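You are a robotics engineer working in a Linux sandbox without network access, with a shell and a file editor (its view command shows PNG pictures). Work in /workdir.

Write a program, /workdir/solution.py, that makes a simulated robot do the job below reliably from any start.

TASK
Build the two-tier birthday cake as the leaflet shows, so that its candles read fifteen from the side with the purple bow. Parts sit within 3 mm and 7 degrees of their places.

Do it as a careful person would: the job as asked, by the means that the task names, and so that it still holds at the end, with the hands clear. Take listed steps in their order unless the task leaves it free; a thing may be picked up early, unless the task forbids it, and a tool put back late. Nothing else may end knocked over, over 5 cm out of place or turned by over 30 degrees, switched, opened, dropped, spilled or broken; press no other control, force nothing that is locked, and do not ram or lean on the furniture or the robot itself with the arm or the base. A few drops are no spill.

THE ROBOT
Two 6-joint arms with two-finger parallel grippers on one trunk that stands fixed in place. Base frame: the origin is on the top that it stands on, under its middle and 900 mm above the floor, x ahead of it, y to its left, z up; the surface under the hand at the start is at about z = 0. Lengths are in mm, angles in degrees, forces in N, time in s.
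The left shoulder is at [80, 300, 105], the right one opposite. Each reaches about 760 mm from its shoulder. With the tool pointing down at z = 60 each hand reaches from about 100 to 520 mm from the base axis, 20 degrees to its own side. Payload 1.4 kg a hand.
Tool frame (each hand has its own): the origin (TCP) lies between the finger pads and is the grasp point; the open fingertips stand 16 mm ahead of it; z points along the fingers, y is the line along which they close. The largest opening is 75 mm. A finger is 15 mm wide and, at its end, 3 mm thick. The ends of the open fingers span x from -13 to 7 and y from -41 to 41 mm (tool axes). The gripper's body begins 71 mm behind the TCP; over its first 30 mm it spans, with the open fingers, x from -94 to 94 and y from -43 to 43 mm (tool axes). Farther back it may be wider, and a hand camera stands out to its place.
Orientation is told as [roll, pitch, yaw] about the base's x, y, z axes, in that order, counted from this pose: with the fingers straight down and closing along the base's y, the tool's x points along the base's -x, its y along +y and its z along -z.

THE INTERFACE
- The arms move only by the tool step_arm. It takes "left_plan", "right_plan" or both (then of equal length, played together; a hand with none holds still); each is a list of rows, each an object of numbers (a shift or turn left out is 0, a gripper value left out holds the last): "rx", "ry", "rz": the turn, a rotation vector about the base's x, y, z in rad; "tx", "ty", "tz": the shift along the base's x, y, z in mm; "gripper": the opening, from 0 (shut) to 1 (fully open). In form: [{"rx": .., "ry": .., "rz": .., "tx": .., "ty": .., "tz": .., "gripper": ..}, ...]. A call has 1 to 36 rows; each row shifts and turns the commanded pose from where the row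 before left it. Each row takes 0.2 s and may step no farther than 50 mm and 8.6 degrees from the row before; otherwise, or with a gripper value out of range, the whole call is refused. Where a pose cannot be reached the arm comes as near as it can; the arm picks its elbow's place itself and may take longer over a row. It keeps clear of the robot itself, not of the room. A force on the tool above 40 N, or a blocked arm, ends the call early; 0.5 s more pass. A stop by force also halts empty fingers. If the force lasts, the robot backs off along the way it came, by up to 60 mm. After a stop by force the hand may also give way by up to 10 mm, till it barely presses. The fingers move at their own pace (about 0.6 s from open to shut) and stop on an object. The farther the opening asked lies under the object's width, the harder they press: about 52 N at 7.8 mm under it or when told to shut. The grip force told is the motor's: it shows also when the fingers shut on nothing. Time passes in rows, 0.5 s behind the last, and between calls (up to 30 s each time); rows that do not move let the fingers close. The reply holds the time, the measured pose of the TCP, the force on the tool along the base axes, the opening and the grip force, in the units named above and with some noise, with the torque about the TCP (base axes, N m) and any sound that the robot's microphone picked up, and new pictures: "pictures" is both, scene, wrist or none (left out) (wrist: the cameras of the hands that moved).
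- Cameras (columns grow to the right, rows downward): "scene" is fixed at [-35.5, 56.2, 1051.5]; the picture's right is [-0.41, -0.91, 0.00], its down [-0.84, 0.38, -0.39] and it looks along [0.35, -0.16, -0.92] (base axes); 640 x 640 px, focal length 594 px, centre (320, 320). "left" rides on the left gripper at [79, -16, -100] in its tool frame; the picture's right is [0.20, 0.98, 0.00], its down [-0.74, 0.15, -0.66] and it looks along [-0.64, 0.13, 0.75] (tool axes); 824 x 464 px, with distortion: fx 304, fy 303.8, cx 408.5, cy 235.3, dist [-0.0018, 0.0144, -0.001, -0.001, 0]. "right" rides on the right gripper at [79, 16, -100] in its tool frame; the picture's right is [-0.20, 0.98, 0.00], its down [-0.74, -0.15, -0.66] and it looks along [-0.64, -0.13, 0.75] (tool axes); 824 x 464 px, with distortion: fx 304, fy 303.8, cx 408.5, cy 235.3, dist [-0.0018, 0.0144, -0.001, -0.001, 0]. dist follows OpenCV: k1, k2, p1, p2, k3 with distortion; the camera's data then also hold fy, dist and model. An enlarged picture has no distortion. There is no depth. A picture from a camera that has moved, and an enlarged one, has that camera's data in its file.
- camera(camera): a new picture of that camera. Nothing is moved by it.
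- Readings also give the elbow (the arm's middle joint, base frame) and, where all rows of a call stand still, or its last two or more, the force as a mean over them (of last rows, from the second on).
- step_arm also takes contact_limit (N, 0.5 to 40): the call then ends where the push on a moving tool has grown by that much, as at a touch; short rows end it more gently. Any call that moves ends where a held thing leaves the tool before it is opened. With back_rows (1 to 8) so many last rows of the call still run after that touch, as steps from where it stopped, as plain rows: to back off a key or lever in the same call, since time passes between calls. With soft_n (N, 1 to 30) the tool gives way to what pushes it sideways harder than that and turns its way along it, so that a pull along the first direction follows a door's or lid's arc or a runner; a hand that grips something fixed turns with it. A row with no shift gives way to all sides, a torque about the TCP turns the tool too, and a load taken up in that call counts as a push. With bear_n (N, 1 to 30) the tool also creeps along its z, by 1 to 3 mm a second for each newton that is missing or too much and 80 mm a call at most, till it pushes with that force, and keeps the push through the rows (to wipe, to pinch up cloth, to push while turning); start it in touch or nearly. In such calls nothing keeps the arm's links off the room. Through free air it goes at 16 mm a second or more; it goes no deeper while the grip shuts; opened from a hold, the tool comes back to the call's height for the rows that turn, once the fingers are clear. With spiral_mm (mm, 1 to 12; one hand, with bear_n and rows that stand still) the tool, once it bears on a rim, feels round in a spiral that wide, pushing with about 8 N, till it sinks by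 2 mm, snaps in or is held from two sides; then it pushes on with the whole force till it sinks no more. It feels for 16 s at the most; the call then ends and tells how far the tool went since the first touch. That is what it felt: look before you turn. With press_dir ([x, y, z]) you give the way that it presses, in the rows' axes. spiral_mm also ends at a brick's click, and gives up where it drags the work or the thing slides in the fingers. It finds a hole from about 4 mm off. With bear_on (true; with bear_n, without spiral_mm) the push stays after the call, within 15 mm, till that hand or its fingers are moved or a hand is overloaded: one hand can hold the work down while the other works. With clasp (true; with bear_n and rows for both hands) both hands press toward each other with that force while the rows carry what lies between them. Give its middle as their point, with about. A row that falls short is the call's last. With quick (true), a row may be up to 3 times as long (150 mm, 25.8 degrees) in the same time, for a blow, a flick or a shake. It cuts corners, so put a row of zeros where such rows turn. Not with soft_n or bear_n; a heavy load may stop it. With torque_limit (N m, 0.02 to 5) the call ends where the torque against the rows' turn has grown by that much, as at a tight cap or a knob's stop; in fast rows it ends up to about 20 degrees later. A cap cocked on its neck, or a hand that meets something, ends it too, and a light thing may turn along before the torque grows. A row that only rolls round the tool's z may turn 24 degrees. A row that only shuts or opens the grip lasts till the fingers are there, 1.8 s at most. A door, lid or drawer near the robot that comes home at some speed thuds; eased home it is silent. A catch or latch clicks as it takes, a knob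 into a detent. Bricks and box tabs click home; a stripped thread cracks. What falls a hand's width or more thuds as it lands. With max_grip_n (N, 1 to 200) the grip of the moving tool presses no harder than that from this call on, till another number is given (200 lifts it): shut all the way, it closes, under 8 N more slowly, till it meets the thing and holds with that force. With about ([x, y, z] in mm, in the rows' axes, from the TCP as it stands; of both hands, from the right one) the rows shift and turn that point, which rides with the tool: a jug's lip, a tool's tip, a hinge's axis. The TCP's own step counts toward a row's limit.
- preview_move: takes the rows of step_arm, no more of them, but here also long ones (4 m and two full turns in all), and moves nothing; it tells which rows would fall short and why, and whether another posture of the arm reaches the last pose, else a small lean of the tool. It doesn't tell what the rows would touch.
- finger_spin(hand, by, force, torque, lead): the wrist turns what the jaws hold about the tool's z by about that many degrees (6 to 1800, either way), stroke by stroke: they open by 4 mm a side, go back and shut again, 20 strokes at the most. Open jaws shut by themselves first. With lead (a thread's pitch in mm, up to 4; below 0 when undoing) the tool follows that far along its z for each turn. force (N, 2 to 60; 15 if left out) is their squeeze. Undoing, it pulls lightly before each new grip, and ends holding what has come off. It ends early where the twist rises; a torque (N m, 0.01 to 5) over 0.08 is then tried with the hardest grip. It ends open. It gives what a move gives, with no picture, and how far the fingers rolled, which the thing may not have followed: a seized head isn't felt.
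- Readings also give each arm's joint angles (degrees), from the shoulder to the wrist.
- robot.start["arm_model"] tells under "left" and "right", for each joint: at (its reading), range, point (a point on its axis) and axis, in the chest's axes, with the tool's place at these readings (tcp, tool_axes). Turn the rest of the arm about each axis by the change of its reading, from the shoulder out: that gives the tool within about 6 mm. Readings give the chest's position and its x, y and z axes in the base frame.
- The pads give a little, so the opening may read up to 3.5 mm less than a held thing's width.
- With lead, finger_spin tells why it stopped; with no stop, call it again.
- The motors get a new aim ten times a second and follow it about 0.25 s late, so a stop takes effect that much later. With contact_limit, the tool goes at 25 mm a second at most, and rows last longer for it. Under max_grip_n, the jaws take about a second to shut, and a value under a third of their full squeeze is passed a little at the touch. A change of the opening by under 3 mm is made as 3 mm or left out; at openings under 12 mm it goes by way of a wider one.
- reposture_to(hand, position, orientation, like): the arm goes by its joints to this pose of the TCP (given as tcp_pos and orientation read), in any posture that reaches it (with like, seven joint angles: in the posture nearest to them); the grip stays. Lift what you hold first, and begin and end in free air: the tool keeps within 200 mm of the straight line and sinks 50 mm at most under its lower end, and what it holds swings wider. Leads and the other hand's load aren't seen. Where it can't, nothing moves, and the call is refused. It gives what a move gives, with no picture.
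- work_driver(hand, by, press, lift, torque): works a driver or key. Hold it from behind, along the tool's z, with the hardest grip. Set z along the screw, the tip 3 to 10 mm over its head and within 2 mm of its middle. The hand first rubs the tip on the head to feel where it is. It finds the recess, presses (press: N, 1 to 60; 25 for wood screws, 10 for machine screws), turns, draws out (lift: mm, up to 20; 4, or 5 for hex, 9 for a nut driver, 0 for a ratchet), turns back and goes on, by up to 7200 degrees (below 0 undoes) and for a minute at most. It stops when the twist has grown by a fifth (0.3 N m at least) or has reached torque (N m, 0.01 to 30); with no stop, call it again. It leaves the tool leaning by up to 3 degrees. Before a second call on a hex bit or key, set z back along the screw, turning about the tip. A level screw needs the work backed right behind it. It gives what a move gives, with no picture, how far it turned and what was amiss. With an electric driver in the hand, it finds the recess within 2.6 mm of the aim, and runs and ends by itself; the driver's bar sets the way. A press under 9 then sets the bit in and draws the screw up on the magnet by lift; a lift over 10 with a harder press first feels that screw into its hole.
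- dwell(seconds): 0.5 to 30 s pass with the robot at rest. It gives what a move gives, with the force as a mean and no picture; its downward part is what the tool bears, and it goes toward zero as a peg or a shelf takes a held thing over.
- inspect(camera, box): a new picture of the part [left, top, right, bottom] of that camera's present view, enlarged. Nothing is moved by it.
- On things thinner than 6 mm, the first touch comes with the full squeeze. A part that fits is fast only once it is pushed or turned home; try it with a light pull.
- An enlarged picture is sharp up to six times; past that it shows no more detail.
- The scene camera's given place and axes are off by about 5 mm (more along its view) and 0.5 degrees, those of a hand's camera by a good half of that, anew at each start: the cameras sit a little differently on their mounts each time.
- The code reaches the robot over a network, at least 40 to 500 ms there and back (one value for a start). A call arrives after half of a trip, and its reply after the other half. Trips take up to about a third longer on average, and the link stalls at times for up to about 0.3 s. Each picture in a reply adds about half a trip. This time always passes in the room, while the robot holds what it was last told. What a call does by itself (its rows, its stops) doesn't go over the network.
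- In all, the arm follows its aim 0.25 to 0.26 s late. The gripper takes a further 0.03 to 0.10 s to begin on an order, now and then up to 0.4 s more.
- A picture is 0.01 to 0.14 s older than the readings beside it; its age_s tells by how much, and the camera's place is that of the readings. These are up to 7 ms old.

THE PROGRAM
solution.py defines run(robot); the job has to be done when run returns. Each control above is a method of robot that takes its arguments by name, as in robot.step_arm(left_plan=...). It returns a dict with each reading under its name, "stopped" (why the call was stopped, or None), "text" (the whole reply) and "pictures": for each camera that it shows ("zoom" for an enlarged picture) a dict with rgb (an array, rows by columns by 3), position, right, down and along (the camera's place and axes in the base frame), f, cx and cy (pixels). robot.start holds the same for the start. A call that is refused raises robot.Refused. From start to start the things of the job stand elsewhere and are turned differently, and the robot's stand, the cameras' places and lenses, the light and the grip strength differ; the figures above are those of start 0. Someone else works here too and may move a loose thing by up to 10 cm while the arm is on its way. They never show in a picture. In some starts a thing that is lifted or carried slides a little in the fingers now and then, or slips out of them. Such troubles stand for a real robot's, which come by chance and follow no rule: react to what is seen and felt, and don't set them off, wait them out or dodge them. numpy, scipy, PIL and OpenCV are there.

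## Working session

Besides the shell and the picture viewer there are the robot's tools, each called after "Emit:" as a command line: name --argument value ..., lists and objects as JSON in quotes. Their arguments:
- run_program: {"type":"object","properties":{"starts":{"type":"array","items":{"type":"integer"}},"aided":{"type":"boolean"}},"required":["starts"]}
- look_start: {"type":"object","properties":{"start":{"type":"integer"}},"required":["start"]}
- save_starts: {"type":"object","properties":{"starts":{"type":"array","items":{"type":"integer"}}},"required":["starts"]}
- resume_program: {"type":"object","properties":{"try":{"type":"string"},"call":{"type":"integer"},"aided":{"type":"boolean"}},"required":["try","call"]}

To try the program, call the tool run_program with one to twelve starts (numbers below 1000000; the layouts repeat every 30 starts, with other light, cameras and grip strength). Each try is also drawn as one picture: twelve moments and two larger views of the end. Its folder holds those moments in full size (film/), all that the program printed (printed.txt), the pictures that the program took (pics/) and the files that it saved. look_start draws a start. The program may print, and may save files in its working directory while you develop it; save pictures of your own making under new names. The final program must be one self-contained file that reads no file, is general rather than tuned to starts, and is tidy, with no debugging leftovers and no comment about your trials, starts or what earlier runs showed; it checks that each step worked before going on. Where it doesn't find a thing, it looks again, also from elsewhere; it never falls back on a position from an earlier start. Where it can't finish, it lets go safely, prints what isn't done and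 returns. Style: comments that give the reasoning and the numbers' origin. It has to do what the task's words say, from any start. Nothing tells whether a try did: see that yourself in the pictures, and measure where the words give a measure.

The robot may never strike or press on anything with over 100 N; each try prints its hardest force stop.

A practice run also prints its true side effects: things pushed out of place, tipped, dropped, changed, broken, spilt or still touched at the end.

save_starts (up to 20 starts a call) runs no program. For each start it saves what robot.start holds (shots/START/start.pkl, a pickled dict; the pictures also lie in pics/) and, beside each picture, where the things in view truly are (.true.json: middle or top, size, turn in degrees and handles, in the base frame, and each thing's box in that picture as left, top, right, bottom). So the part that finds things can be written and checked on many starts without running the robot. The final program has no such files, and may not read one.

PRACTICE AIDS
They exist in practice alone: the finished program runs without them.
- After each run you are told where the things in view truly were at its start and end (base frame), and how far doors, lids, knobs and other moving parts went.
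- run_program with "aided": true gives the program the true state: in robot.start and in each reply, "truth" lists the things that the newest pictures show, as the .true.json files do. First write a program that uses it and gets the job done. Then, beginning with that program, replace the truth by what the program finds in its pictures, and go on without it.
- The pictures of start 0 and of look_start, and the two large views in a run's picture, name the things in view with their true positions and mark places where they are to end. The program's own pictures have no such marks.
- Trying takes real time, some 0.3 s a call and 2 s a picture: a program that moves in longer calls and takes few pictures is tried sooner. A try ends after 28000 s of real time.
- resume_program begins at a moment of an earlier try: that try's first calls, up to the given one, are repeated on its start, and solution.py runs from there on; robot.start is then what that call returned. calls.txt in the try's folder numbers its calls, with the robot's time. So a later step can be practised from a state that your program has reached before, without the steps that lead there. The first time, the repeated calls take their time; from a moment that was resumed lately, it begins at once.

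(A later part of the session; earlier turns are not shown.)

```bash
cd /workdir && cat src/d_find.py
```

```text
# ---------------------------------------------------------------- finding things

ON_TABLE = (8, 8, 0.2, 0.1, 0.1, 4)     # the doubt about a flat thing just found: it cannot tip or float


def spot_big_cake(world, view):
    """The large cake in the camera's frame, up to quarter turns, from the holes in its top."""
    pink = likeness(cv2.GaussianBlur(view.rgb, (0, 0), 0.7) / view.cast, "pink") > 0.5
    contours, tree = cv2.findContours(pink.astype(np.uint8), cv2.RETR_CCOMP, cv2.CHAIN_APPROX_NONE)
    spots = []
    for contour, links in zip(contours, tree[0] if contours else ()):
        if links[3] >= 0 and len(contour) > 12:
            centre, (short, long_), _ = cv2.fitEllipse(contour)
            if short > 0.25 * long_ and abs(cv2.contourArea(contour) / (np.pi * short * long_ / 4) - 1) < 0.1:
                spots.append(centre)
    if len(spots) < 6:
        return None
    camera, rays = world.camera(view), view.rays(spots)
    down = rays @ camera[:3, :3].T
    rays, down = rays[down[:, 2] < -0.1], down[down[:, 2] < -0.1]
    on_top = (camera[:3, 3] + down * ((BIG_TOP - camera[2, 3]) / down[:, 2:])) @ (1, 1j, 0)
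    holes = np.array([(x, y, BIG_TOP) for x, y in PILLAR_HOLES + sum(ROSE_HOLES.values(), [])])
    model, best = holes @ (1, 1j, 0), None
    # Any two spots may be neighbouring pillar holes; the other holes have to bear that out.
    for a, b in itertools.permutations(on_top, 2):
        turn = (b - a) / (model[1] - model[0])
        if 0.75 < abs(turn) < 1.3:
            apart = np.abs((a + (model - model[0]) * turn)[:, None] - on_top)
            cost = np.minimum(apart.min(1), 14).sum()
            if (apart.min(1) < 14).sum() >= 6 and (best is None or cost < best[0]):
                best = cost, apart.min(1) < 14, apart.argmin(1), a - model[0] * turn, np.angle(turn)
    if best is None:
        return None
    _, found, match, centre, yaw = best
    start = to_twist(inv(camera) @ pose((centre.real, centre.imag, 0), rot(2, yaw)))
    _, turn, shift = cv2.solvePnP(holes[found], rays[match[found], :2].copy(), np.eye(3), None,
                                  start[3:].copy(), start[:3].copy(), True)
    T = from_twist(np.r_[shift.ravel(), turn.ravel()])
    seen = apply(T, holes[found])
    return T if np.abs(seen / seen[:, 2:] - rays[match[found]]).max() * view.f[0] < 2 else None


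def quarter_turn_nearest(T, like):
    return T @ pose(R=rot(2, np.round(to_twist(inv(T) @ like)[5] / (np.pi / 2)) * np.pi / 2))


def upright(T):
    return pose((T[0, 3], T[1, 3], 0), rot(2, np.arctan2(T[1, 0] - T[0, 1], T[0, 0] + T[1, 1])))


class Votes:
    """Tells how far the views that see a point agree that it has a colour."""

    def __init__(self, world, views):
        self.views = []
        boards = [t for t in world.things if t.shape in BOARDS.values()]
        for view in views:
            camera = world.camera(view)
            # The depth of the known solids, with and without the boards, at every sixth pixel.
            coarse = np.stack(np.meshgrid(*(np.arange(0, n + 5, 6) for n in view.size)), -1)
            rays = unit(view.rays(coarse)) @ camera[:3, :3].T
            depth, other = (np.minimum(solids.first_hit(camera[:3, 3], rays, 2), 5000).reshape(coarse.shape[:2])
                            for solids in (world.blockers(view), world.blockers(view, boards)))
            # The cakes, the leaflet and the arms have the parts' colours too: a vote for a point
            # in front of them counts little.
            worth = np.where(other < np.minimum(depth + 1, 5000), 0.15, 1)
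            self.views.append((view, camera.astype(np.float32), np.dstack([depth, worth]).astype(np.float32)))

    def at(self, colours, points):
        """For each colour the least and the most share at the points.

        Half a view is added that doubts the colour, or grants it: where little is seen, neither
        a part nor free space is believed.
        """
        flat = points.reshape(-1, points.shape[-2], 3).astype(np.float32)
        sums = np.zeros((len(colours), 2) + flat.shape[:2], np.float32)
        for view, camera, known in self.views:
            local = (flat - camera[:3, 3]) @ camera[:3, :3]
            pixels = view.pixels(local)
            shown = view.shows(pixels)
            if not shown.any():
                continue
            distance = np.sqrt(np.einsum("ijk,ijk->ij", local, local))
            depth, worth = cv2.split(cv2.remap(known, pixels / 6, None, cv2.INTER_NEAREST))
            shown &= distance < depth + 6
            weight, worth, rgb = np.minimum(1, 450 / distance[shown]), worth[shown], view.colours(pixels)[shown]
            for (ayes, total), colour in zip(sums, colours):
                like = likeness(rgb, colour)
                ayes[shown] += weight * like * worth
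                total[shown] += weight * (1 - like * (1 - worth))
        return [((ayes + np.float32([0, 0.25])[:, None, None]) / (total + 0.5)).reshape((2,) + points.shape[:-1])
                for ayes, total in sums]

    def contrast(self, colour, T, inside, outside):
        """For poses T, how much more of the colour the inside points have than the outside ones."""
        least, most = self.at([colour], apply(T, np.vstack([inside, outside])))[0]
        return least[..., :len(inside)].mean(-1) - most[..., len(inside):].mean(-1)

    def blobs(self, colours, low, high, cell, size):
        """For each colour the middles of its blobs of about this size in a box, the clearest first."""
        cells = np.stack(np.meshgrid(*(np.arange(a, b + 0.01, cell, dtype=np.float32) for a, b in zip(low, high)),
                                     indexing="ij"), -1)
        found = {}
        for colour, (least, most) in zip(colours, self.at(colours, cells)):
            clear = (ndimage.gaussian_filter(least, size / 5 / cell) - 0.7 * ndimage.gaussian_filter(most, 0.8 * size / cell))
            peaks = (clear == ndimage.maximum_filter(clear, int(1.5 * size / cell))) & (clear > 0.08)
            found[colour] = cells[peaks][np.argsort(-clear[peaks])].astype(float)
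        return found


def find_flat(votes, colour, rim, xs, ys):
    """The level pose, facing the robot within 25 degrees, that has the colour just inside a rim."""
    inward = unit(rim.mean(0) - rim)
    best, steps = np.zeros(3), (xs, ys, np.arange(-24, 25, 8))
    for _ in range(2):
        tries = best + np.stack(np.meshgrid(*steps), -1).reshape(-1, 3)
        T = pose(tries * (1, 1, 0), rot(2, np.pi + tries[:, 2] * DEG))
        merit = votes.contrast(colour, T, rim + 14 * inward, rim - 14 * inward)
        best, steps = tries[merit.argmax()], (np.arange(-15, 16, 3), np.arange(-15, 16, 3), np.arange(-6, 6.1, 1.5))
    return T[merit.argmax()], merit.max()


def recalibrate(world, fits):
    """Learns all anew from earlier fits: the arms' errors are too large for one linear step."""
    for thing in world.things:
        world.reset(thing, upright(thing.T), (30, 30, 0.2, 0.1, 0.1, 8))
    world.forget_arms()
    for view, thing, T in fits:
        world.measure(view, thing, T)


def find_landmarks(world, views):
    """Finds the large cake, the boards and the leaflet and, from their looks, the arms' errors."""
    spotted = [(view, T) for view in views for T in [spot_big_cake(world, view)] if T is not None]
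    if not spotted:
        return None
    places = np.array([(world.camera(view) @ T)[:3, 3] for view, T in spotted])
    view, T = spotted[np.linalg.norm(places - np.median(places, axis=0), axis=1).argmin()]
    cake = world.add(BIG_CAKE, upright(world.camera(view) @ T), ON_TABLE)
    expected = [world.seen_from(view, cake)[0] for view, _ in spotted]
    fits = [(view, cake, quarter_turn_nearest(T, near)) for (view, T), near in zip(spotted, expected)
            if np.linalg.norm(T[:3, 3] - near[:3, 3]) < 120]
    for _ in range(2):
        recalibrate(world, fits)

    votes = Votes(world, views)
    plank = border([(140, -130, 10), (140, 130, 10), (-140, 130, 10), (-140, -130, 10)], 45)
    searches = [(BOARDS[hand], "wood", plank, np.arange(160, 600, 20), SIDE[hand] * np.arange(60, 600, 20))
                for hand in HANDS]
    searches.append((LEAFLET, "white", border(PAGE, 60), np.arange(400, 700, 20), np.arange(-450, 250, 20)))
    for shape, *search in searches:
        T, merit = find_flat(votes, *search)
        if merit > 0.25:
            world.add(shape, T, ON_TABLE)
    for _ in range(2):
        fitted = {(view, thing) for view, thing, _ in fits}
        for view, thing in itertools.product(views, world.things):
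            lines = None if (view, thing) in fitted else world.measure(view, thing, need=0.6)
            if lines is not None and lines.share >= 0.6:
                fits.append((view, thing, lines.T))
        recalibrate(world, fits)
    return cake


# Points on the four corners of the bow's loops, above and below the ribbon that runs all round.
BOW = np.array([(101.5 * np.cos(a * DEG), 101.5 * np.sin(a * DEG), z) for z in (26, 42) for a in (-12, -9, 9, 12)])


def bow_shares(world, views, cake):
    """For each quarter turn of the large cake, how purple the bow's place is and how well it is seen."""
    points = apply(cake.T @ pose(R=rot(2, np.arange(4) * np.pi / 2)), BOW)
    outward, purple, seen = unit((points - cake.T[:3, 3]) * (1, 1, 0)), np.zeros(4), np.zeros(4)
    for view in views:
        camera = world.camera(view)
        pixels = view.pixels(apply(inv(camera), points))
        free = ~world.blockers(view, [cake]).hide(camera[:3, 3], points.reshape(-1, 3), 3).reshape(4, -1)
        weight = view.shows(pixels) * free * np.clip(3 * (unit(camera[:3, 3] - points) * outward).sum(-1) - 0.3, 0, 1)
        purple += (weight * likeness(view.colours(pixels), "purple")).reshape(4, 2, -1).mean(2).min(1)
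        seen += weight.mean(1)
    return purple / (seen + 0.05), seen


def find_upright(votes, colour, inside, outside, low, high):
    """The place on the table or a board at which a round, upright thing's colour stands out most."""
    best, steps = np.zeros(3), [np.arange(a, b + 1, 12) for a, b in zip(low, high)]
    for _ in range(2):
        tries = best + np.stack(np.meshgrid(*steps), -1).reshape(-1, 3)
        merit = votes.contrast(colour, pose(tries), inside, outside)
        best, steps = tries[merit.argmax()], [np.arange(-12, 13, 2)] * 2 + [np.arange(-6, 7, 3) * (high[2] > low[2])]
    return pose(best), merit.max()


def find_bottle(world, views):
    """The open bottle is clear: only its label, 90 to 135 mm up, shows where it stands."""
    T, merit = find_upright(Votes(world, views), "label", np.vstack([circle(22, z, n=8) for z in (100, 120)]),
                            np.vstack([circle(46, z, n=8) for z in (100, 120)]), (400, -100, 0), (760, 640, 0))
    return world.add(BOTTLE, T, ON_TABLE) if merit > 0.17 else None


def find_small_cake(world, views, low, high):
    """Finds the small cake by its pink top, and its turn by the two dark slots in that."""
    votes = Votes(world, views)
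    T, merit = find_upright(votes, "pink", circle(47, SMALL_TOP - 3, n=12), circle(64, SMALL_TOP + 1, n=12), low, high)
    if merit < 0.25:
        return None
    slots = np.array([(x, y + k, SMALL_TOP) for x, y in SLOTS.values() for k in (-3, 0, 3)])
    near = np.stack(np.meshgrid([-3, 0, 3], [-3, 0, 3], [-3, 0, 3]), -1).reshape(-1, 1, 3)
    tries = (shifted(T, near) @ pose(R=rot(2, np.arange(0, 360, 4) * DEG))).reshape(-1, 4, 4)
    beside = np.vstack([slots + (k, 0, 0) for k in (-8, 8)])
    cake = world.add(SMALL_CAKE, tries[votes.contrast("icing", tries, beside, slots).argmax()], (3, 3, 3, 1, 1, 4))
    if line_up(world, views, cake)[0] > 0.5:
        return cake
    world.remove(cake)
    return None


def unrest(shape, T, supports):
    """By how many mm, beyond the models' roughness, a shape at poses T floats or sinks in."""
    corners = apply(T, shape.corners[::max(1, len(shape.corners) // 30)])
    gap = corners[..., 2].min(-1)
    return np.maximum(-gap - 3, 0) + np.maximum(np.minimum(gap, supports.gap(corners, 0).min(-1)) - 4, 0)


def guesses(world, votes, shape, blob, likely):
    """A few unlike poses near a blob at which the shape's colours lie inside it and not round it."""
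    supports = Solids.join(world.solids())

    def merit(T):
        return (sum(votes.contrast(colour, T, *points) for colour, points in shape.samples.items()) / len(shape.samples)
                - 0.01 * unrest(shape, T, supports))

    turns = frame(spread(80), (0.36, 0.48, 0.8))
    if not shape.round:
        turns = np.concatenate([turns[::3] @ rot(2, a) for a in np.arange(0, 360, 45) * DEG])
    heights = next(iter(shape.samples.values()))[0][:, 2]
    anchors = np.arange(0, np.ptp(heights) - 10, 16)
    anchors += (heights.min() + heights.max()) / 2 - anchors.mean()
    tries = np.concatenate([pose(blob, np.concatenate([likely, turns])) @ pose((0, 0, -z)) for z in anchors])
    merits = merit(tries) + np.tile(np.r_[np.full(len(likely), 0.1), np.zeros(len(turns))], len(anchors))
    best, found = merits.max(), []
    while len(found) < 3 and merits.max() > max(0.1, best - 0.2):
        T = tries[merits.argmax()]
        apart = angle_between(tries[:, :3, 2], T[:3, 2])
        merits[np.maximum(apart, angle_between(tries[:, :3, 0], T[:3, 0]) * (not shape.round)) < 50 * DEG] = 0
        for size in (1, 0.7, 0.4):
            twists = world.rng.standard_normal((80, 6)) * size * np.r_[3, 3, 5, 10 * DEG, 10 * DEG, 15 * DEG]
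            near = np.concatenate([T[None], shape.moved(T, twists)])
            near_merits = merit(near)
            T = near[near_merits.argmax()]
        found.append((near_merits.max(), T))
    # A plain rod looks much the same from both ends.
    if found and shape.round and len(shape.samples) == 1:
        found.append((found[0][0] - 0.05, shape.moved(found[0][1], np.array([0, 0, 0, np.pi, 0, 0]))))
    return found


def line_up(world, views, thing):
    """Moves a roughly known thing onto its outlines in several views at once; learns nothing yet.

    Gives the share of its outline that is found there, and the fit in each view.
    """
    ranked = []
    for view in views:
        T, _, spread_ = world.seen_from(view, thing)
        lines = world.lines(view, thing, T, spread_)
        if lines is not None:
            ranked.append((lines.count / lines.whole / np.linalg.norm(T[:3, 3]), view, lines))
    ranked = sorted(ranked, key=lambda r: -r[0])[:6]
    if not ranked:
        return 0, []
    doubt = world.P[thing.index, thing.index].copy()
    thing.T = thing.shape.moved(thing.T, search([r[2] for r in ranked], np.zeros(6), doubt, world.rng))
    sets = [world.lines(view, thing, world.seen_from(view, thing)[0], doubt / 9) for _, view, _ in ranked]
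    thing.T = thing.shape.moved(thing.T, search([s for s in sets if s is not None], np.zeros(6), doubt / 9, world.rng))
    world.reset(thing, thing.T, (0.7, 1.5))
    fits = [(view, lines) for _, view, _ in ranked for lines in [world.fit(view, thing)] if lines is not None]
    world.P[thing.index, thing.index] = doubt
    # As with the votes, a doubting half view is added.
    return sum(lines.share for _, lines in fits) / (len(fits) + 0.5), fits


TABLE = (70, -660, 6), (740, 580, 100)      # the box in which loose things can lie within reach


def is_free(solids, shape, T):
    """Whether a shape's top part lies clear of the solids: its lower end may stick in a hole."""
    return (solids.gap(apply(T, next(iter(shape.samples.values()))[0]), 0) < 0).mean() < 0.35


def find_parts(world, views, wanted, low, high, likely):
    """Looks for these shapes in a box and adds those that it finds, one for each entry at most.

    likely: the turns that a part most likely has.
    """
    colours = {shape: next(iter(shape.samples)) for shape in wanted}
    blobs, added = Votes(world, views).blobs(list(set(colours.values())), low, high, 6, 20), []
    for colour in dict.fromkeys(colours.values()):
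        shapes = [shape for shape in wanted if colours[shape] == colour]
        votes, known, found, sure = Votes(world, views), Solids.join(world.solids()), [], []
        for blob in blobs[colour][:8 + 3 * len(shapes)]:
            if len(sure) == len(shapes) or Solids.join([known] + sure).gap(blob[None], 0)[0] < 2:
                continue
            here = []
            for shape in dict.fromkeys(shapes):
                for merit, T in guesses(world, votes, shape, blob, likely):
                    thing = world.add(shape, T, (3, 8))
                    share = line_up(world, views, thing)[0]
                    world.remove(thing)
                    here.append((share + merit / 2 - 0.02 * unrest(shape, thing.T, known), shape, thing.T))
            found += here
            sure += [shape.solids.at(T) for score, shape, T in sorted(here, key=lambda f: -f[0])[:1]
                     if score > 0.95 and is_free(Solids.join([known] + sure), shape, T)]
        for score, shape, T in sorted(found, key=lambda f: -f[0]):
            if score > 0.6 and shape in shapes and is_free(Solids.join(world.solids()), shape, T):
                shapes.remove(shape)
                added.append(world.add(shape, T, (2, 5)))
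                added[-1].score = score
    return added
```

```bash
cd /workdir && cat src/e_plan.py
```

```text
# ---------------------------------------------------------------- clearance and routes

def finger_spheres():
    sections, rows = np.array(FINGER_SECTIONS[::-1], float), [(-80, 12, -53, 13)]
    for z in (14.7, 9, 2, -7, -17, -29, -48):
        x0, x1, thick = (np.interp(z, sections[:, 0], sections[:, k]) for k in (1, 2, 3))
        count = int(np.ceil((x1 - x0 - thick) / max(thick, 7))) + 1
        rows += [(x, thick / 2, z, thick / 2) for x in np.linspace(x0 + thick / 2, x1 - thick / 2, count)]
    return np.array(rows)


# Spheres are rows (x, y, z, radius). Those away from the fingertips are drawn some mm too large.
FINGER_SPHERES = finger_spheres()
BODY_SPHERES = {hand: np.array([(x, y, -70, 20) for x in (-80, -56, -32, -9) for y in (-31, 0, 31)]
                               + [(-44, 0, z, 36) for z in (-105, -140, -175)] + [(87, -18 * s, -111, 27)]
                               + [(x, -7 * s, -113, 18) for x in (5, 30, 55)], float) for hand, s in SIDE.items()}
ALONG_LINKS = np.array([np.interp(np.r_[0.4:1:4j, 1.2:2:5j, 2.5, 3], range(4), row) for row in np.eye(4)]).T
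LINK_RADIUS = 48

# The robot's own mast, and the back of the table, which is crowded with the kitchen's things.
ROOM = Solids.of([Piece(np.vstack([circle(65, 0, 15), circle(55, 630, -87, -13)]))]
                 + box((735, 1200), (-900, 900), (0, 450)) + box((530, 735), (-900, -200), (0, 170)))
MARGIN = 20          # in free moves: the arm trails its path by up to a degree, 9 mm at the hand
TRAVEL_COST = np.array([1.0, 1.0, 0.8, 0.6, 0.5, 0.4])
HOME = np.array([0, -10, 75, 75, 0, 0]) * DEG
PARK = {hand: np.array([35 * s, -30, 80, 75, 0, 0]) * DEG for hand, s in SIDE.items()}


def hand_spheres(hand, tool, width):
    """The middles (..., n, 3) and the radii of a gripper's spheres; width may be an array too."""
    local = np.vstack([FINGER_SPHERES, FINGER_SPHERES * (1, -1, 1, 1), BODY_SPHERES[hand]])
    side = np.repeat([0.5, -0.5, 0], [len(FINGER_SPHERES)] * 2 + [len(BODY_SPHERES[hand])])
    return apply(tool, local[:, :3] + (np.asarray(width)[..., None] * side)[..., None] * (0, 1, 0)), local[:, 3]


def joint_room(q):
    """How far the nearest joint is from its limit. The elbow counts from 25 degrees short of straight."""
    return np.minimum(q - JOINT_MIN - np.array([0, 0, 10, 0, 0, 0]) * DEG, JOINT_MAX - q).min(-1)


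class Space:
    """What one arm, with what it holds, has to keep clear of."""

    def __init__(self, world, hand, without=(), others=None):
        """others: the solids of the other arm, if it is not to be taken as it stands."""
        self.world, self.hand = world, hand
        held = [t for t in world.things if t.hand == hand]
        self.load = sum(MASS[t.shape] for t in held)
        self.held = np.vstack([np.zeros((0, 3))] + [apply(t.T, t.shape.skin) for t in held if t not in without])
        if others is None:
            others = [world.arm_solids(OTHER[hand], world.arms[OTHER[hand]])]
        self.solids = Solids.join([ROOM] + world.solids(list(without) + held) + others)

    def joints(self, tool):
        return self.world.readings_for(self.hand, tool, self.load)

    def gap(self, q, width, far=MARGIN + 5.0):
        """The least gap at readings q (n, 6); minus infinity where a joint is at its limit."""
        gaps, inside = np.full(len(q), -np.inf), joint_room(q) > 2 * DEG
        if not inside.any():
            return gaps
        tool, points = self.world.chain_at(self.hand, q[inside], self.load)
        middles, radii = hand_spheres(self.hand, tool, np.broadcast_to(width, len(q))[inside])
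        middles, radii = np.hstack([middles, apply(tool, self.held)]), np.r_[radii, np.ones(len(self.held))]
        # The hand against the arm's own foot and upper arm.
        own = np.hstack([points[:, :1] * (1, 1, 0.3), points[:, :1], (ALONG_LINKS @ points)[:, :3]])
        near = np.linalg.norm(middles[:, ::2, None] - own[:, None], axis=-1) - radii[::2, None] - LINK_RADIUS
        middles, radii = np.hstack([middles, ALONG_LINKS @ points]), np.r_[radii, np.full(len(ALONG_LINKS), LINK_RADIUS)]
        gaps[inside] = np.minimum(np.minimum(self.solids.gap(middles, radii, far), middles[..., 2] - radii).min(1),
                                  near.min((1, 2)))
        return gaps


def route(space, width, start, goal, joints=lambda q: q, weights=TRAVEL_COST, lift=None):
    """Clear straight legs between two states, by a lazily tested roadmap; None if there are none.

    The states are joint readings, unless `joints` makes readings of them. Detours are sought
    toward the state `lift`.
    """
    rng, ends = space.world.rng, np.array([start, goal])
    lift = np.r_[(start[0] + goal[0]) / 2, HOME[1:]] if lift is None else lift
    tight = np.minimum(space.gap(joints(ends), width), MARGIN)
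    if tight[1] < 0:
        return None
    tight[0] = max(tight[0], -30)

    def is_clear(states):
        # Near its ends a route may be as tight as they are.
        away = np.linalg.norm((states[:, None] - ends) * weights, axis=-1)
        return space.gap(joints(states), width) > np.minimum(MARGIN, (tight - 2 + 50 * away).min(1))

    nodes, lengths, tested = ends, np.zeros((0, 0)), set()
    for _ in range(6):
        every = np.linalg.norm((nodes[:, None] - nodes) * weights, axis=-1) + 0.15
        every[:len(lengths), :len(lengths)] = lengths
        lengths = every
        for _ in range(60):
            before, path = csgraph.dijkstra(lengths, indices=0, return_predecessors=True)[1], [1]
            while path[0] > 0:
                path.insert(0, before[path[0]])
            if path[0] < 0:
                break
            for a, b in zip(path, path[1:]):
                if (a, b) not in tested and not is_clear(np.linspace(nodes[a], nodes[b], int(lengths[a, b] / 0.04) + 2)).all():
                    lengths[a, b] = lengths[b, a] = 0
                    break
                tested.add((a, b))
            else:
                return [joints(np.linspace(nodes[a], nodes[b], 60)) for a, b in zip(path, path[1:])]
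        more = start + (goal - start) * np.clip(rng.uniform(-0.5, 1.5, (120, 1)), 0, 1)
        size = rng.uniform(0.15, 1, (120, 1))
        more += (lift - more) * size * rng.uniform(0, 1, more.shape) + 0.2 * size * rng.standard_normal(more.shape) / weights
        nodes = np.vstack([nodes, more[is_clear(more)][:25]])
    return None


def level_route(space, width, start, goal):
    """A route between two tool poses that turns the held thing about the vertical alone."""
    def joints(states):
        return space.joints(pose(states[:, :3], rot(2, states[:, 3]) @ start[:3, :3]))

    turn = goal[:3, :3] @ start[:3, :3].T
    turn = np.arctan2(turn[1, 0], turn[0, 0])
    for turn in (turn, turn - 2 * np.pi * np.sign(turn)):
        a, b = np.r_[start[:3, 3], 0], np.r_[goal[:3, 3], turn]
        legs = route(space, width, a, b, joints, np.array([1 / 350] * 3 + [0.4]), np.r_[(a + b)[:2] / 2, b[2] + 30, turn / 2])
        if legs and np.abs(np.diff(np.vstack(legs), axis=0)).max() < 30 * DEG:
            return legs
    return None


def viewpoint(space, points, seen_from=(), distance=(190, 300), rise=(20, 60), blockers=None, facing=None):
    """Readings from which the hand's camera sees most of the points, and from a new side.

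    Gives a few, the best first. facing: the points' normals, if they lie on a surface.
    """
    world, hand, rng, count = space.world, space.hand, space.world.rng, 4000
    middle, high, around = points.mean(0), rng.uniform(*rise, count) * DEG, rng.uniform(0, 2 * np.pi, count)
    outward = np.c_[np.cos(high) * np.cos(around), np.cos(high) * np.sin(around), np.sin(high)]
    away = rng.uniform(*distance, count)
    # The fingers fill the picture's lower middle, so the points go into its upper half.
    R = (frame(-outward, -UP) @ rot(2, rng.normal(0, 1.0, count)) @ rot(0, -rng.uniform(5, 22, count) * DEG)
         @ rot(1, rng.uniform(-25, 25, count) * DEG))
    cameras = pose(middle + outward * away[:, None], R)
    q = space.joints(cameras @ inv(world.mount(hand)))
    cost = away / distance[0] + 0.35 * np.linalg.norm((q - world.arms[hand].q) * TRAVEL_COST, axis=1)
    for eye in seen_from:
        cost += 2 * np.abs(outward @ unit(eye - middle)) ** 3
    usable = np.flatnonzero(joint_room(q) > 6 * DEG)
    usable = usable[np.argsort(cost[usable])[:400]]
    usable = usable[space.gap(q[usable], world.arms[hand].width) > MARGIN]
    usable = np.r_[usable[:30], rng.permutation(usable[30:])[:40]]
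    own = gripper_solids(hand, world.arms[hand].width, False).at(inv(world.mount(hand)))
    for k in usable:
        eye, local = cameras[k, :3, 3], apply(inv(cameras[k]), points)
        shown = ((np.abs(local[:, :2]) < local[:, 2:] * (1.2, 0.68)).all(1) & ~own.hide(np.zeros(3), local, 2)
                 & ~(blockers or space.solids).hide(eye, points, 1))
        cost[k] += 8 * (1 - np.mean(shown * (1 if facing is None else (facing * unit(eye - points)).sum(1) > 0.25)))
    return q[usable[np.argsort(cost[usable])[:4]]]


# ---------------------------------------------------------------- grips

MASS = {SMALL_CAKE: 0.25, PILLAR: 0.02, CROWN: 0.03, **dict.fromkeys([*ROSES.values(), *CANDLES.values()], 0.01)}
SINKS = {SMALL_CAKE: SMALL_PEG, PILLAR: 32, CROWN: 40,
         **dict.fromkeys(ROSES.values(), 24), **dict.fromkeys(CANDLES.values(), CANDLE_PEG)}
ALL_ROUND = np.arange(0, 360, 10)
# Where a shape is gripped: height on its axis, width there, turns about the axis, and a cost.
STATIONS = {
    PILLAR: [(89, 24, ALL_ROUND, 0), (68, 18, ALL_ROUND, 0), (56, 18, ALL_ROUND, 0.2), (16, 14, ALL_ROUND, 1)],
    SMALL_CAKE: [(85, 12, ALL_ROUND, 0)],
    CROWN: [(52, 31, ALL_ROUND, 0.5), (62, 36, ALL_ROUND, 1), (24, 19.2, ALL_ROUND, 0), (10, 19.2, ALL_ROUND, 0.5)],
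    **dict.fromkeys(ROSES.values(), [(35, 30, ALL_ROUND, 0), (10, 5.1, ALL_ROUND, 1)]),
    CANDLES["candle 1"]: [(z, 12, (90, 270), cost) for z, cost in ((30, 0.5), (42, 0), (55, 0.3))] + [(37, 9.4, (0, 180), 1.5)],
    CANDLES["candle 5"]: [(z, 12, (90, 270), cost) for z, cost in ((27, 0.5), (42, 0), (57, 0.3))] + [(32, 27, (0, 180), 1.5)]}
SPARE = 14           # by so much the fingers open wider than the part: twice the hand's error, on each side
LET_GO = 7           # and by so much to let go of it
BACK = 35            # the straight way in and out: the fingertips' 16 mm and the widest part's half


class Grips:
    """All ways to grip a shape. T[kind, spin] are the tool's poses in the shape's frame.

    Only a round shape has more than one spin: it may be put down at another than it was taken.
    """

    def __init__(self, T, width, cost):
        self.T, self.width, self.cost = np.array(T), np.array(width, float), np.array(cost, float)

    @staticmethod
    @functools.cache
    def of(shape):
        rows = []
        for (height, width, spins, cost), lean, back in itertools.product(STATIONS[shape], range(-170, 181, 10), (2, 10)):
            T = pose((0, 0, height), rot(2, np.array(spins) * DEG) @ rot(1, lean * DEG) @ TOOL_DOWN) @ pose((1.5, 0, -back))
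            # The fingers must shut on this station first, and pass the rest of the shape on their way in.
            shut = shape.solids.gap(*hand_spheres("left", T[0], width)).min()
            passing = shape.solids.gap(*hand_spheres("left", T[0] @ pose(np.outer(range(0, -BACK, -7), UP)), width + SPARE)).min()
            if shut > -0.8 and passing > 3:
                rows += [(T, width, cost + back / 16)] if shape.round else [(t[None], width, cost + back / 16) for t in T]
        return Grips(*zip(*rows))

    @classmethod
    def present(cls, thing, width):
        spins = ALL_ROUND * DEG if thing.shape.round else np.zeros(1)
        return cls([pose(R=rot(2, spins)) @ inv(thing.T)], [width], [0])


def stance_cost(space, tool, width, spare, rises):
    """The cost of tool poses (..., 4, 4) that are entered along the fingers and left upward, or the reverse."""
    shape, tool = tool.shape[:-2], tool.reshape(-1, 4, 4)
    width, alive, cost = np.broadcast_to(width, shape).ravel(), np.arange(len(tool)), np.full(len(tool), np.inf)
    gap, room = np.full(len(tool), 12.0), np.full(len(tool), 14 * DEG)
    for back, rise in [(0, 0), (BACK, 0), (BACK / 2, 0)] + [(0, rise) for rise in rises]:
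        q = space.joints(shifted(tool[alive] @ pose((0, 0, -back)), rise * UP))
        gap[alive] = np.minimum(gap[alive], space.gap(q, width[alive] + spare * (rise == 0), 12))
        room[alive] = np.minimum(room[alive], joint_room(q))
        alive = alive[(gap[alive] > 1.5) & (room[alive] > 3 * DEG)]
    cost[alive] = (4 * ((12 - gap) / 10) ** 3 + 2.5 * (1 - room / (14 * DEG)) ** 2)[alive]
    return cost.reshape(shape)


def lift_height(thing):
    """How far a part is lifted straight up: a standing one may stick in a hole as deep as its peg."""
    return 18 + SINKS[thing.shape] * (thing.T[2, 2] > 0.9 and thing.shape is not CROWN)


def pick_costs(world, hand, thing, grips, without=()):
    space, rise = Space(world, hand, [thing, *without], []), lift_height(thing)
    return stance_cost(space, thing.T @ grips.T, grips.width[:, None], SPARE, (rise / 2, rise)) + grips.cost[:, None]


def place_costs(world, hand, thing, grips, seat):
    space, depth = Space(world, hand, [thing], []), SINKS[thing.shape]
    space.load, tool = MASS[thing.shape], seat @ grips.T
    # A push along the fingers is steadiest, and the camera sees the peg best from the side.
    eye = unit(apply(tool, CAMERA[hand][None, :3, 3])[..., 0, :] - seat[:3, 3])
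    return (stance_cost(space, tool, grips.width[:, None], LET_GO, (depth / 2 + 4, depth + 18))
            + 1.2 * (1 + tool[..., 2, 2]) + 1.0 * np.abs(eye[..., 2]) ** 4)


class Plan:
    """The next thing to do with a part: which hand is to hold it where, at which pose of the part."""

    def __init__(self, cost=np.inf, hand=None, grip=None, width=None, at=None):
        self.cost, self.hand, self.grip, self.width, self.at = cost, hand, grip, width, at


def plan_handover(world, giver, thing, given, costs, taking):
    """The best meeting of the hands, if the giver may have the kinds of grip `given` at these costs.

    taking: the cost of placing the part with each of the other hand's grips. Gives the giver's
    kind, and the taker's plan.
    """
    taker, grips, rng, pairs = OTHER[giver], Grips.of(thing.shape), world.rng, []
    kinds = np.flatnonzero(np.isfinite(taking))
    if not len(kinds):
        return None, Plan()
    tools = grips.T[kinds] @ pose(np.outer((0, -15, -30), UP))[:, None, None]
    for k in np.argsort(costs)[:min(16, np.isfinite(costs).sum())]:
        solids = Solids.join([gripper_solids(giver, given.width[k] + spare).at(given.T[k, 0] @ pose((0, 0, -back)))
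                              for spare, back in ((0, 0), (LET_GO, 0), (LET_GO, 20))])
        gap = solids.gap(*hand_spheres(taker, tools, grips.width[kinds, None] + SPARE), 12).min((0, -1))
        total = np.where(gap > 3, costs[k] + (taking + grips.cost)[kinds, None] + 4 * ((12 - gap) / 9) ** 2, np.inf)
        total = (total + rng.uniform(0, 0.5, total.shape)).ravel()
        pairs += [(total[i], k, kinds[i // gap.shape[1]], i % gap.shape[1]) for i in np.argsort(total)[:12] if total[i] < np.inf]
    meetings = pose(rng.uniform((200, -220, 130), (420, 220, 360), (2500, 3)), Rotation.random(2500, random_state=rng).as_matrix())
    spaces, best = {hand: Space(world, hand, [thing], []) for hand in HANDS}, (None, Plan())
    for cost, k, kind, spin in sorted(pairs)[:50]:
        if cost > best[1].cost:
            break
        holds = {giver: (given.T[k, 0], given.width[k]), taker: (grips.T[kind, spin], grips.width[kind])}
        at, extra = meetings, 0
        for hand, (grip, _) in holds.items():
            at = at[joint_room(spaces[hand].joints(at @ grip)) > 8 * DEG]
        at = at[:40]
        if not len(at):
            continue
        for hand, (grip, width) in holds.items():
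            extra = extra + stance_cost(spaces[hand], at @ grip, width, SPARE, ())
            extra = extra + np.where(spaces[hand].gap(spaces[hand].joints(at @ grip), width) > MARGIN, 0, np.inf)
        extra = extra + at[:, 2, 3] / 300
        for i in np.argsort(extra)[:3]:
            if cost + extra[i] < best[1].cost:
                q = {hand: spaces[hand].joints(at[i] @ grip) for hand, (grip, _) in holds.items()}
                arm = world.arm_solids(giver, ArmState(q[giver], 0, given.width[k]))
                if Space(world, taker, [thing], [arm]).gap(q[taker][None], grips.width[kind])[0] > 2:
                    best = k, Plan(cost + extra[i], taker, *holds[taker], at[i])
    return best


HANDOVER_COST = 4.0      # about that of the tightest grip: a hand-over is one more thing that may fail


def plan_pick(world, thing, seat, without=(), banned=()):
    """The best grip to lift a part with, for a way to its seat with that hand or by way of the other."""
    grips, best = Grips.of(thing.shape), Plan()
    picks = {hand: pick_costs(world, hand, thing, grips, without) for hand in HANDS}
    for hand, tool in banned:
        picks[hand] += 3 * (angle_between((thing.T @ grips.T)[..., :3, 2], tool[:3, 2]) < 20 * DEG)
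    places = {hand: place_costs(world, hand, thing, grips, seat).min(1) for hand in HANDS}

    def plan(hand, kind, cost):
        return Plan(cost, hand, grips.T[kind, picks[hand][kind].argmin()], grips.width[kind], thing.T)

    for hand in HANDS:
        total = picks[hand].min(1) + places[hand]
        best = min(best, plan(hand, total.argmin(), total.min()), key=lambda p: p.cost)
    for hand in HANDS:
        if thing.shape is not SMALL_CAKE and picks[hand].min() + places[OTHER[hand]].min() + HANDOVER_COST + 1 < best.cost:
            kind, taken = plan_handover(world, hand, thing, grips, picks[hand].min(1) + HANDOVER_COST, places[OTHER[hand]])
            if taken.cost < best.cost:
                best = plan(hand, kind, taken.cost)
                best.via = taken
    return best
```

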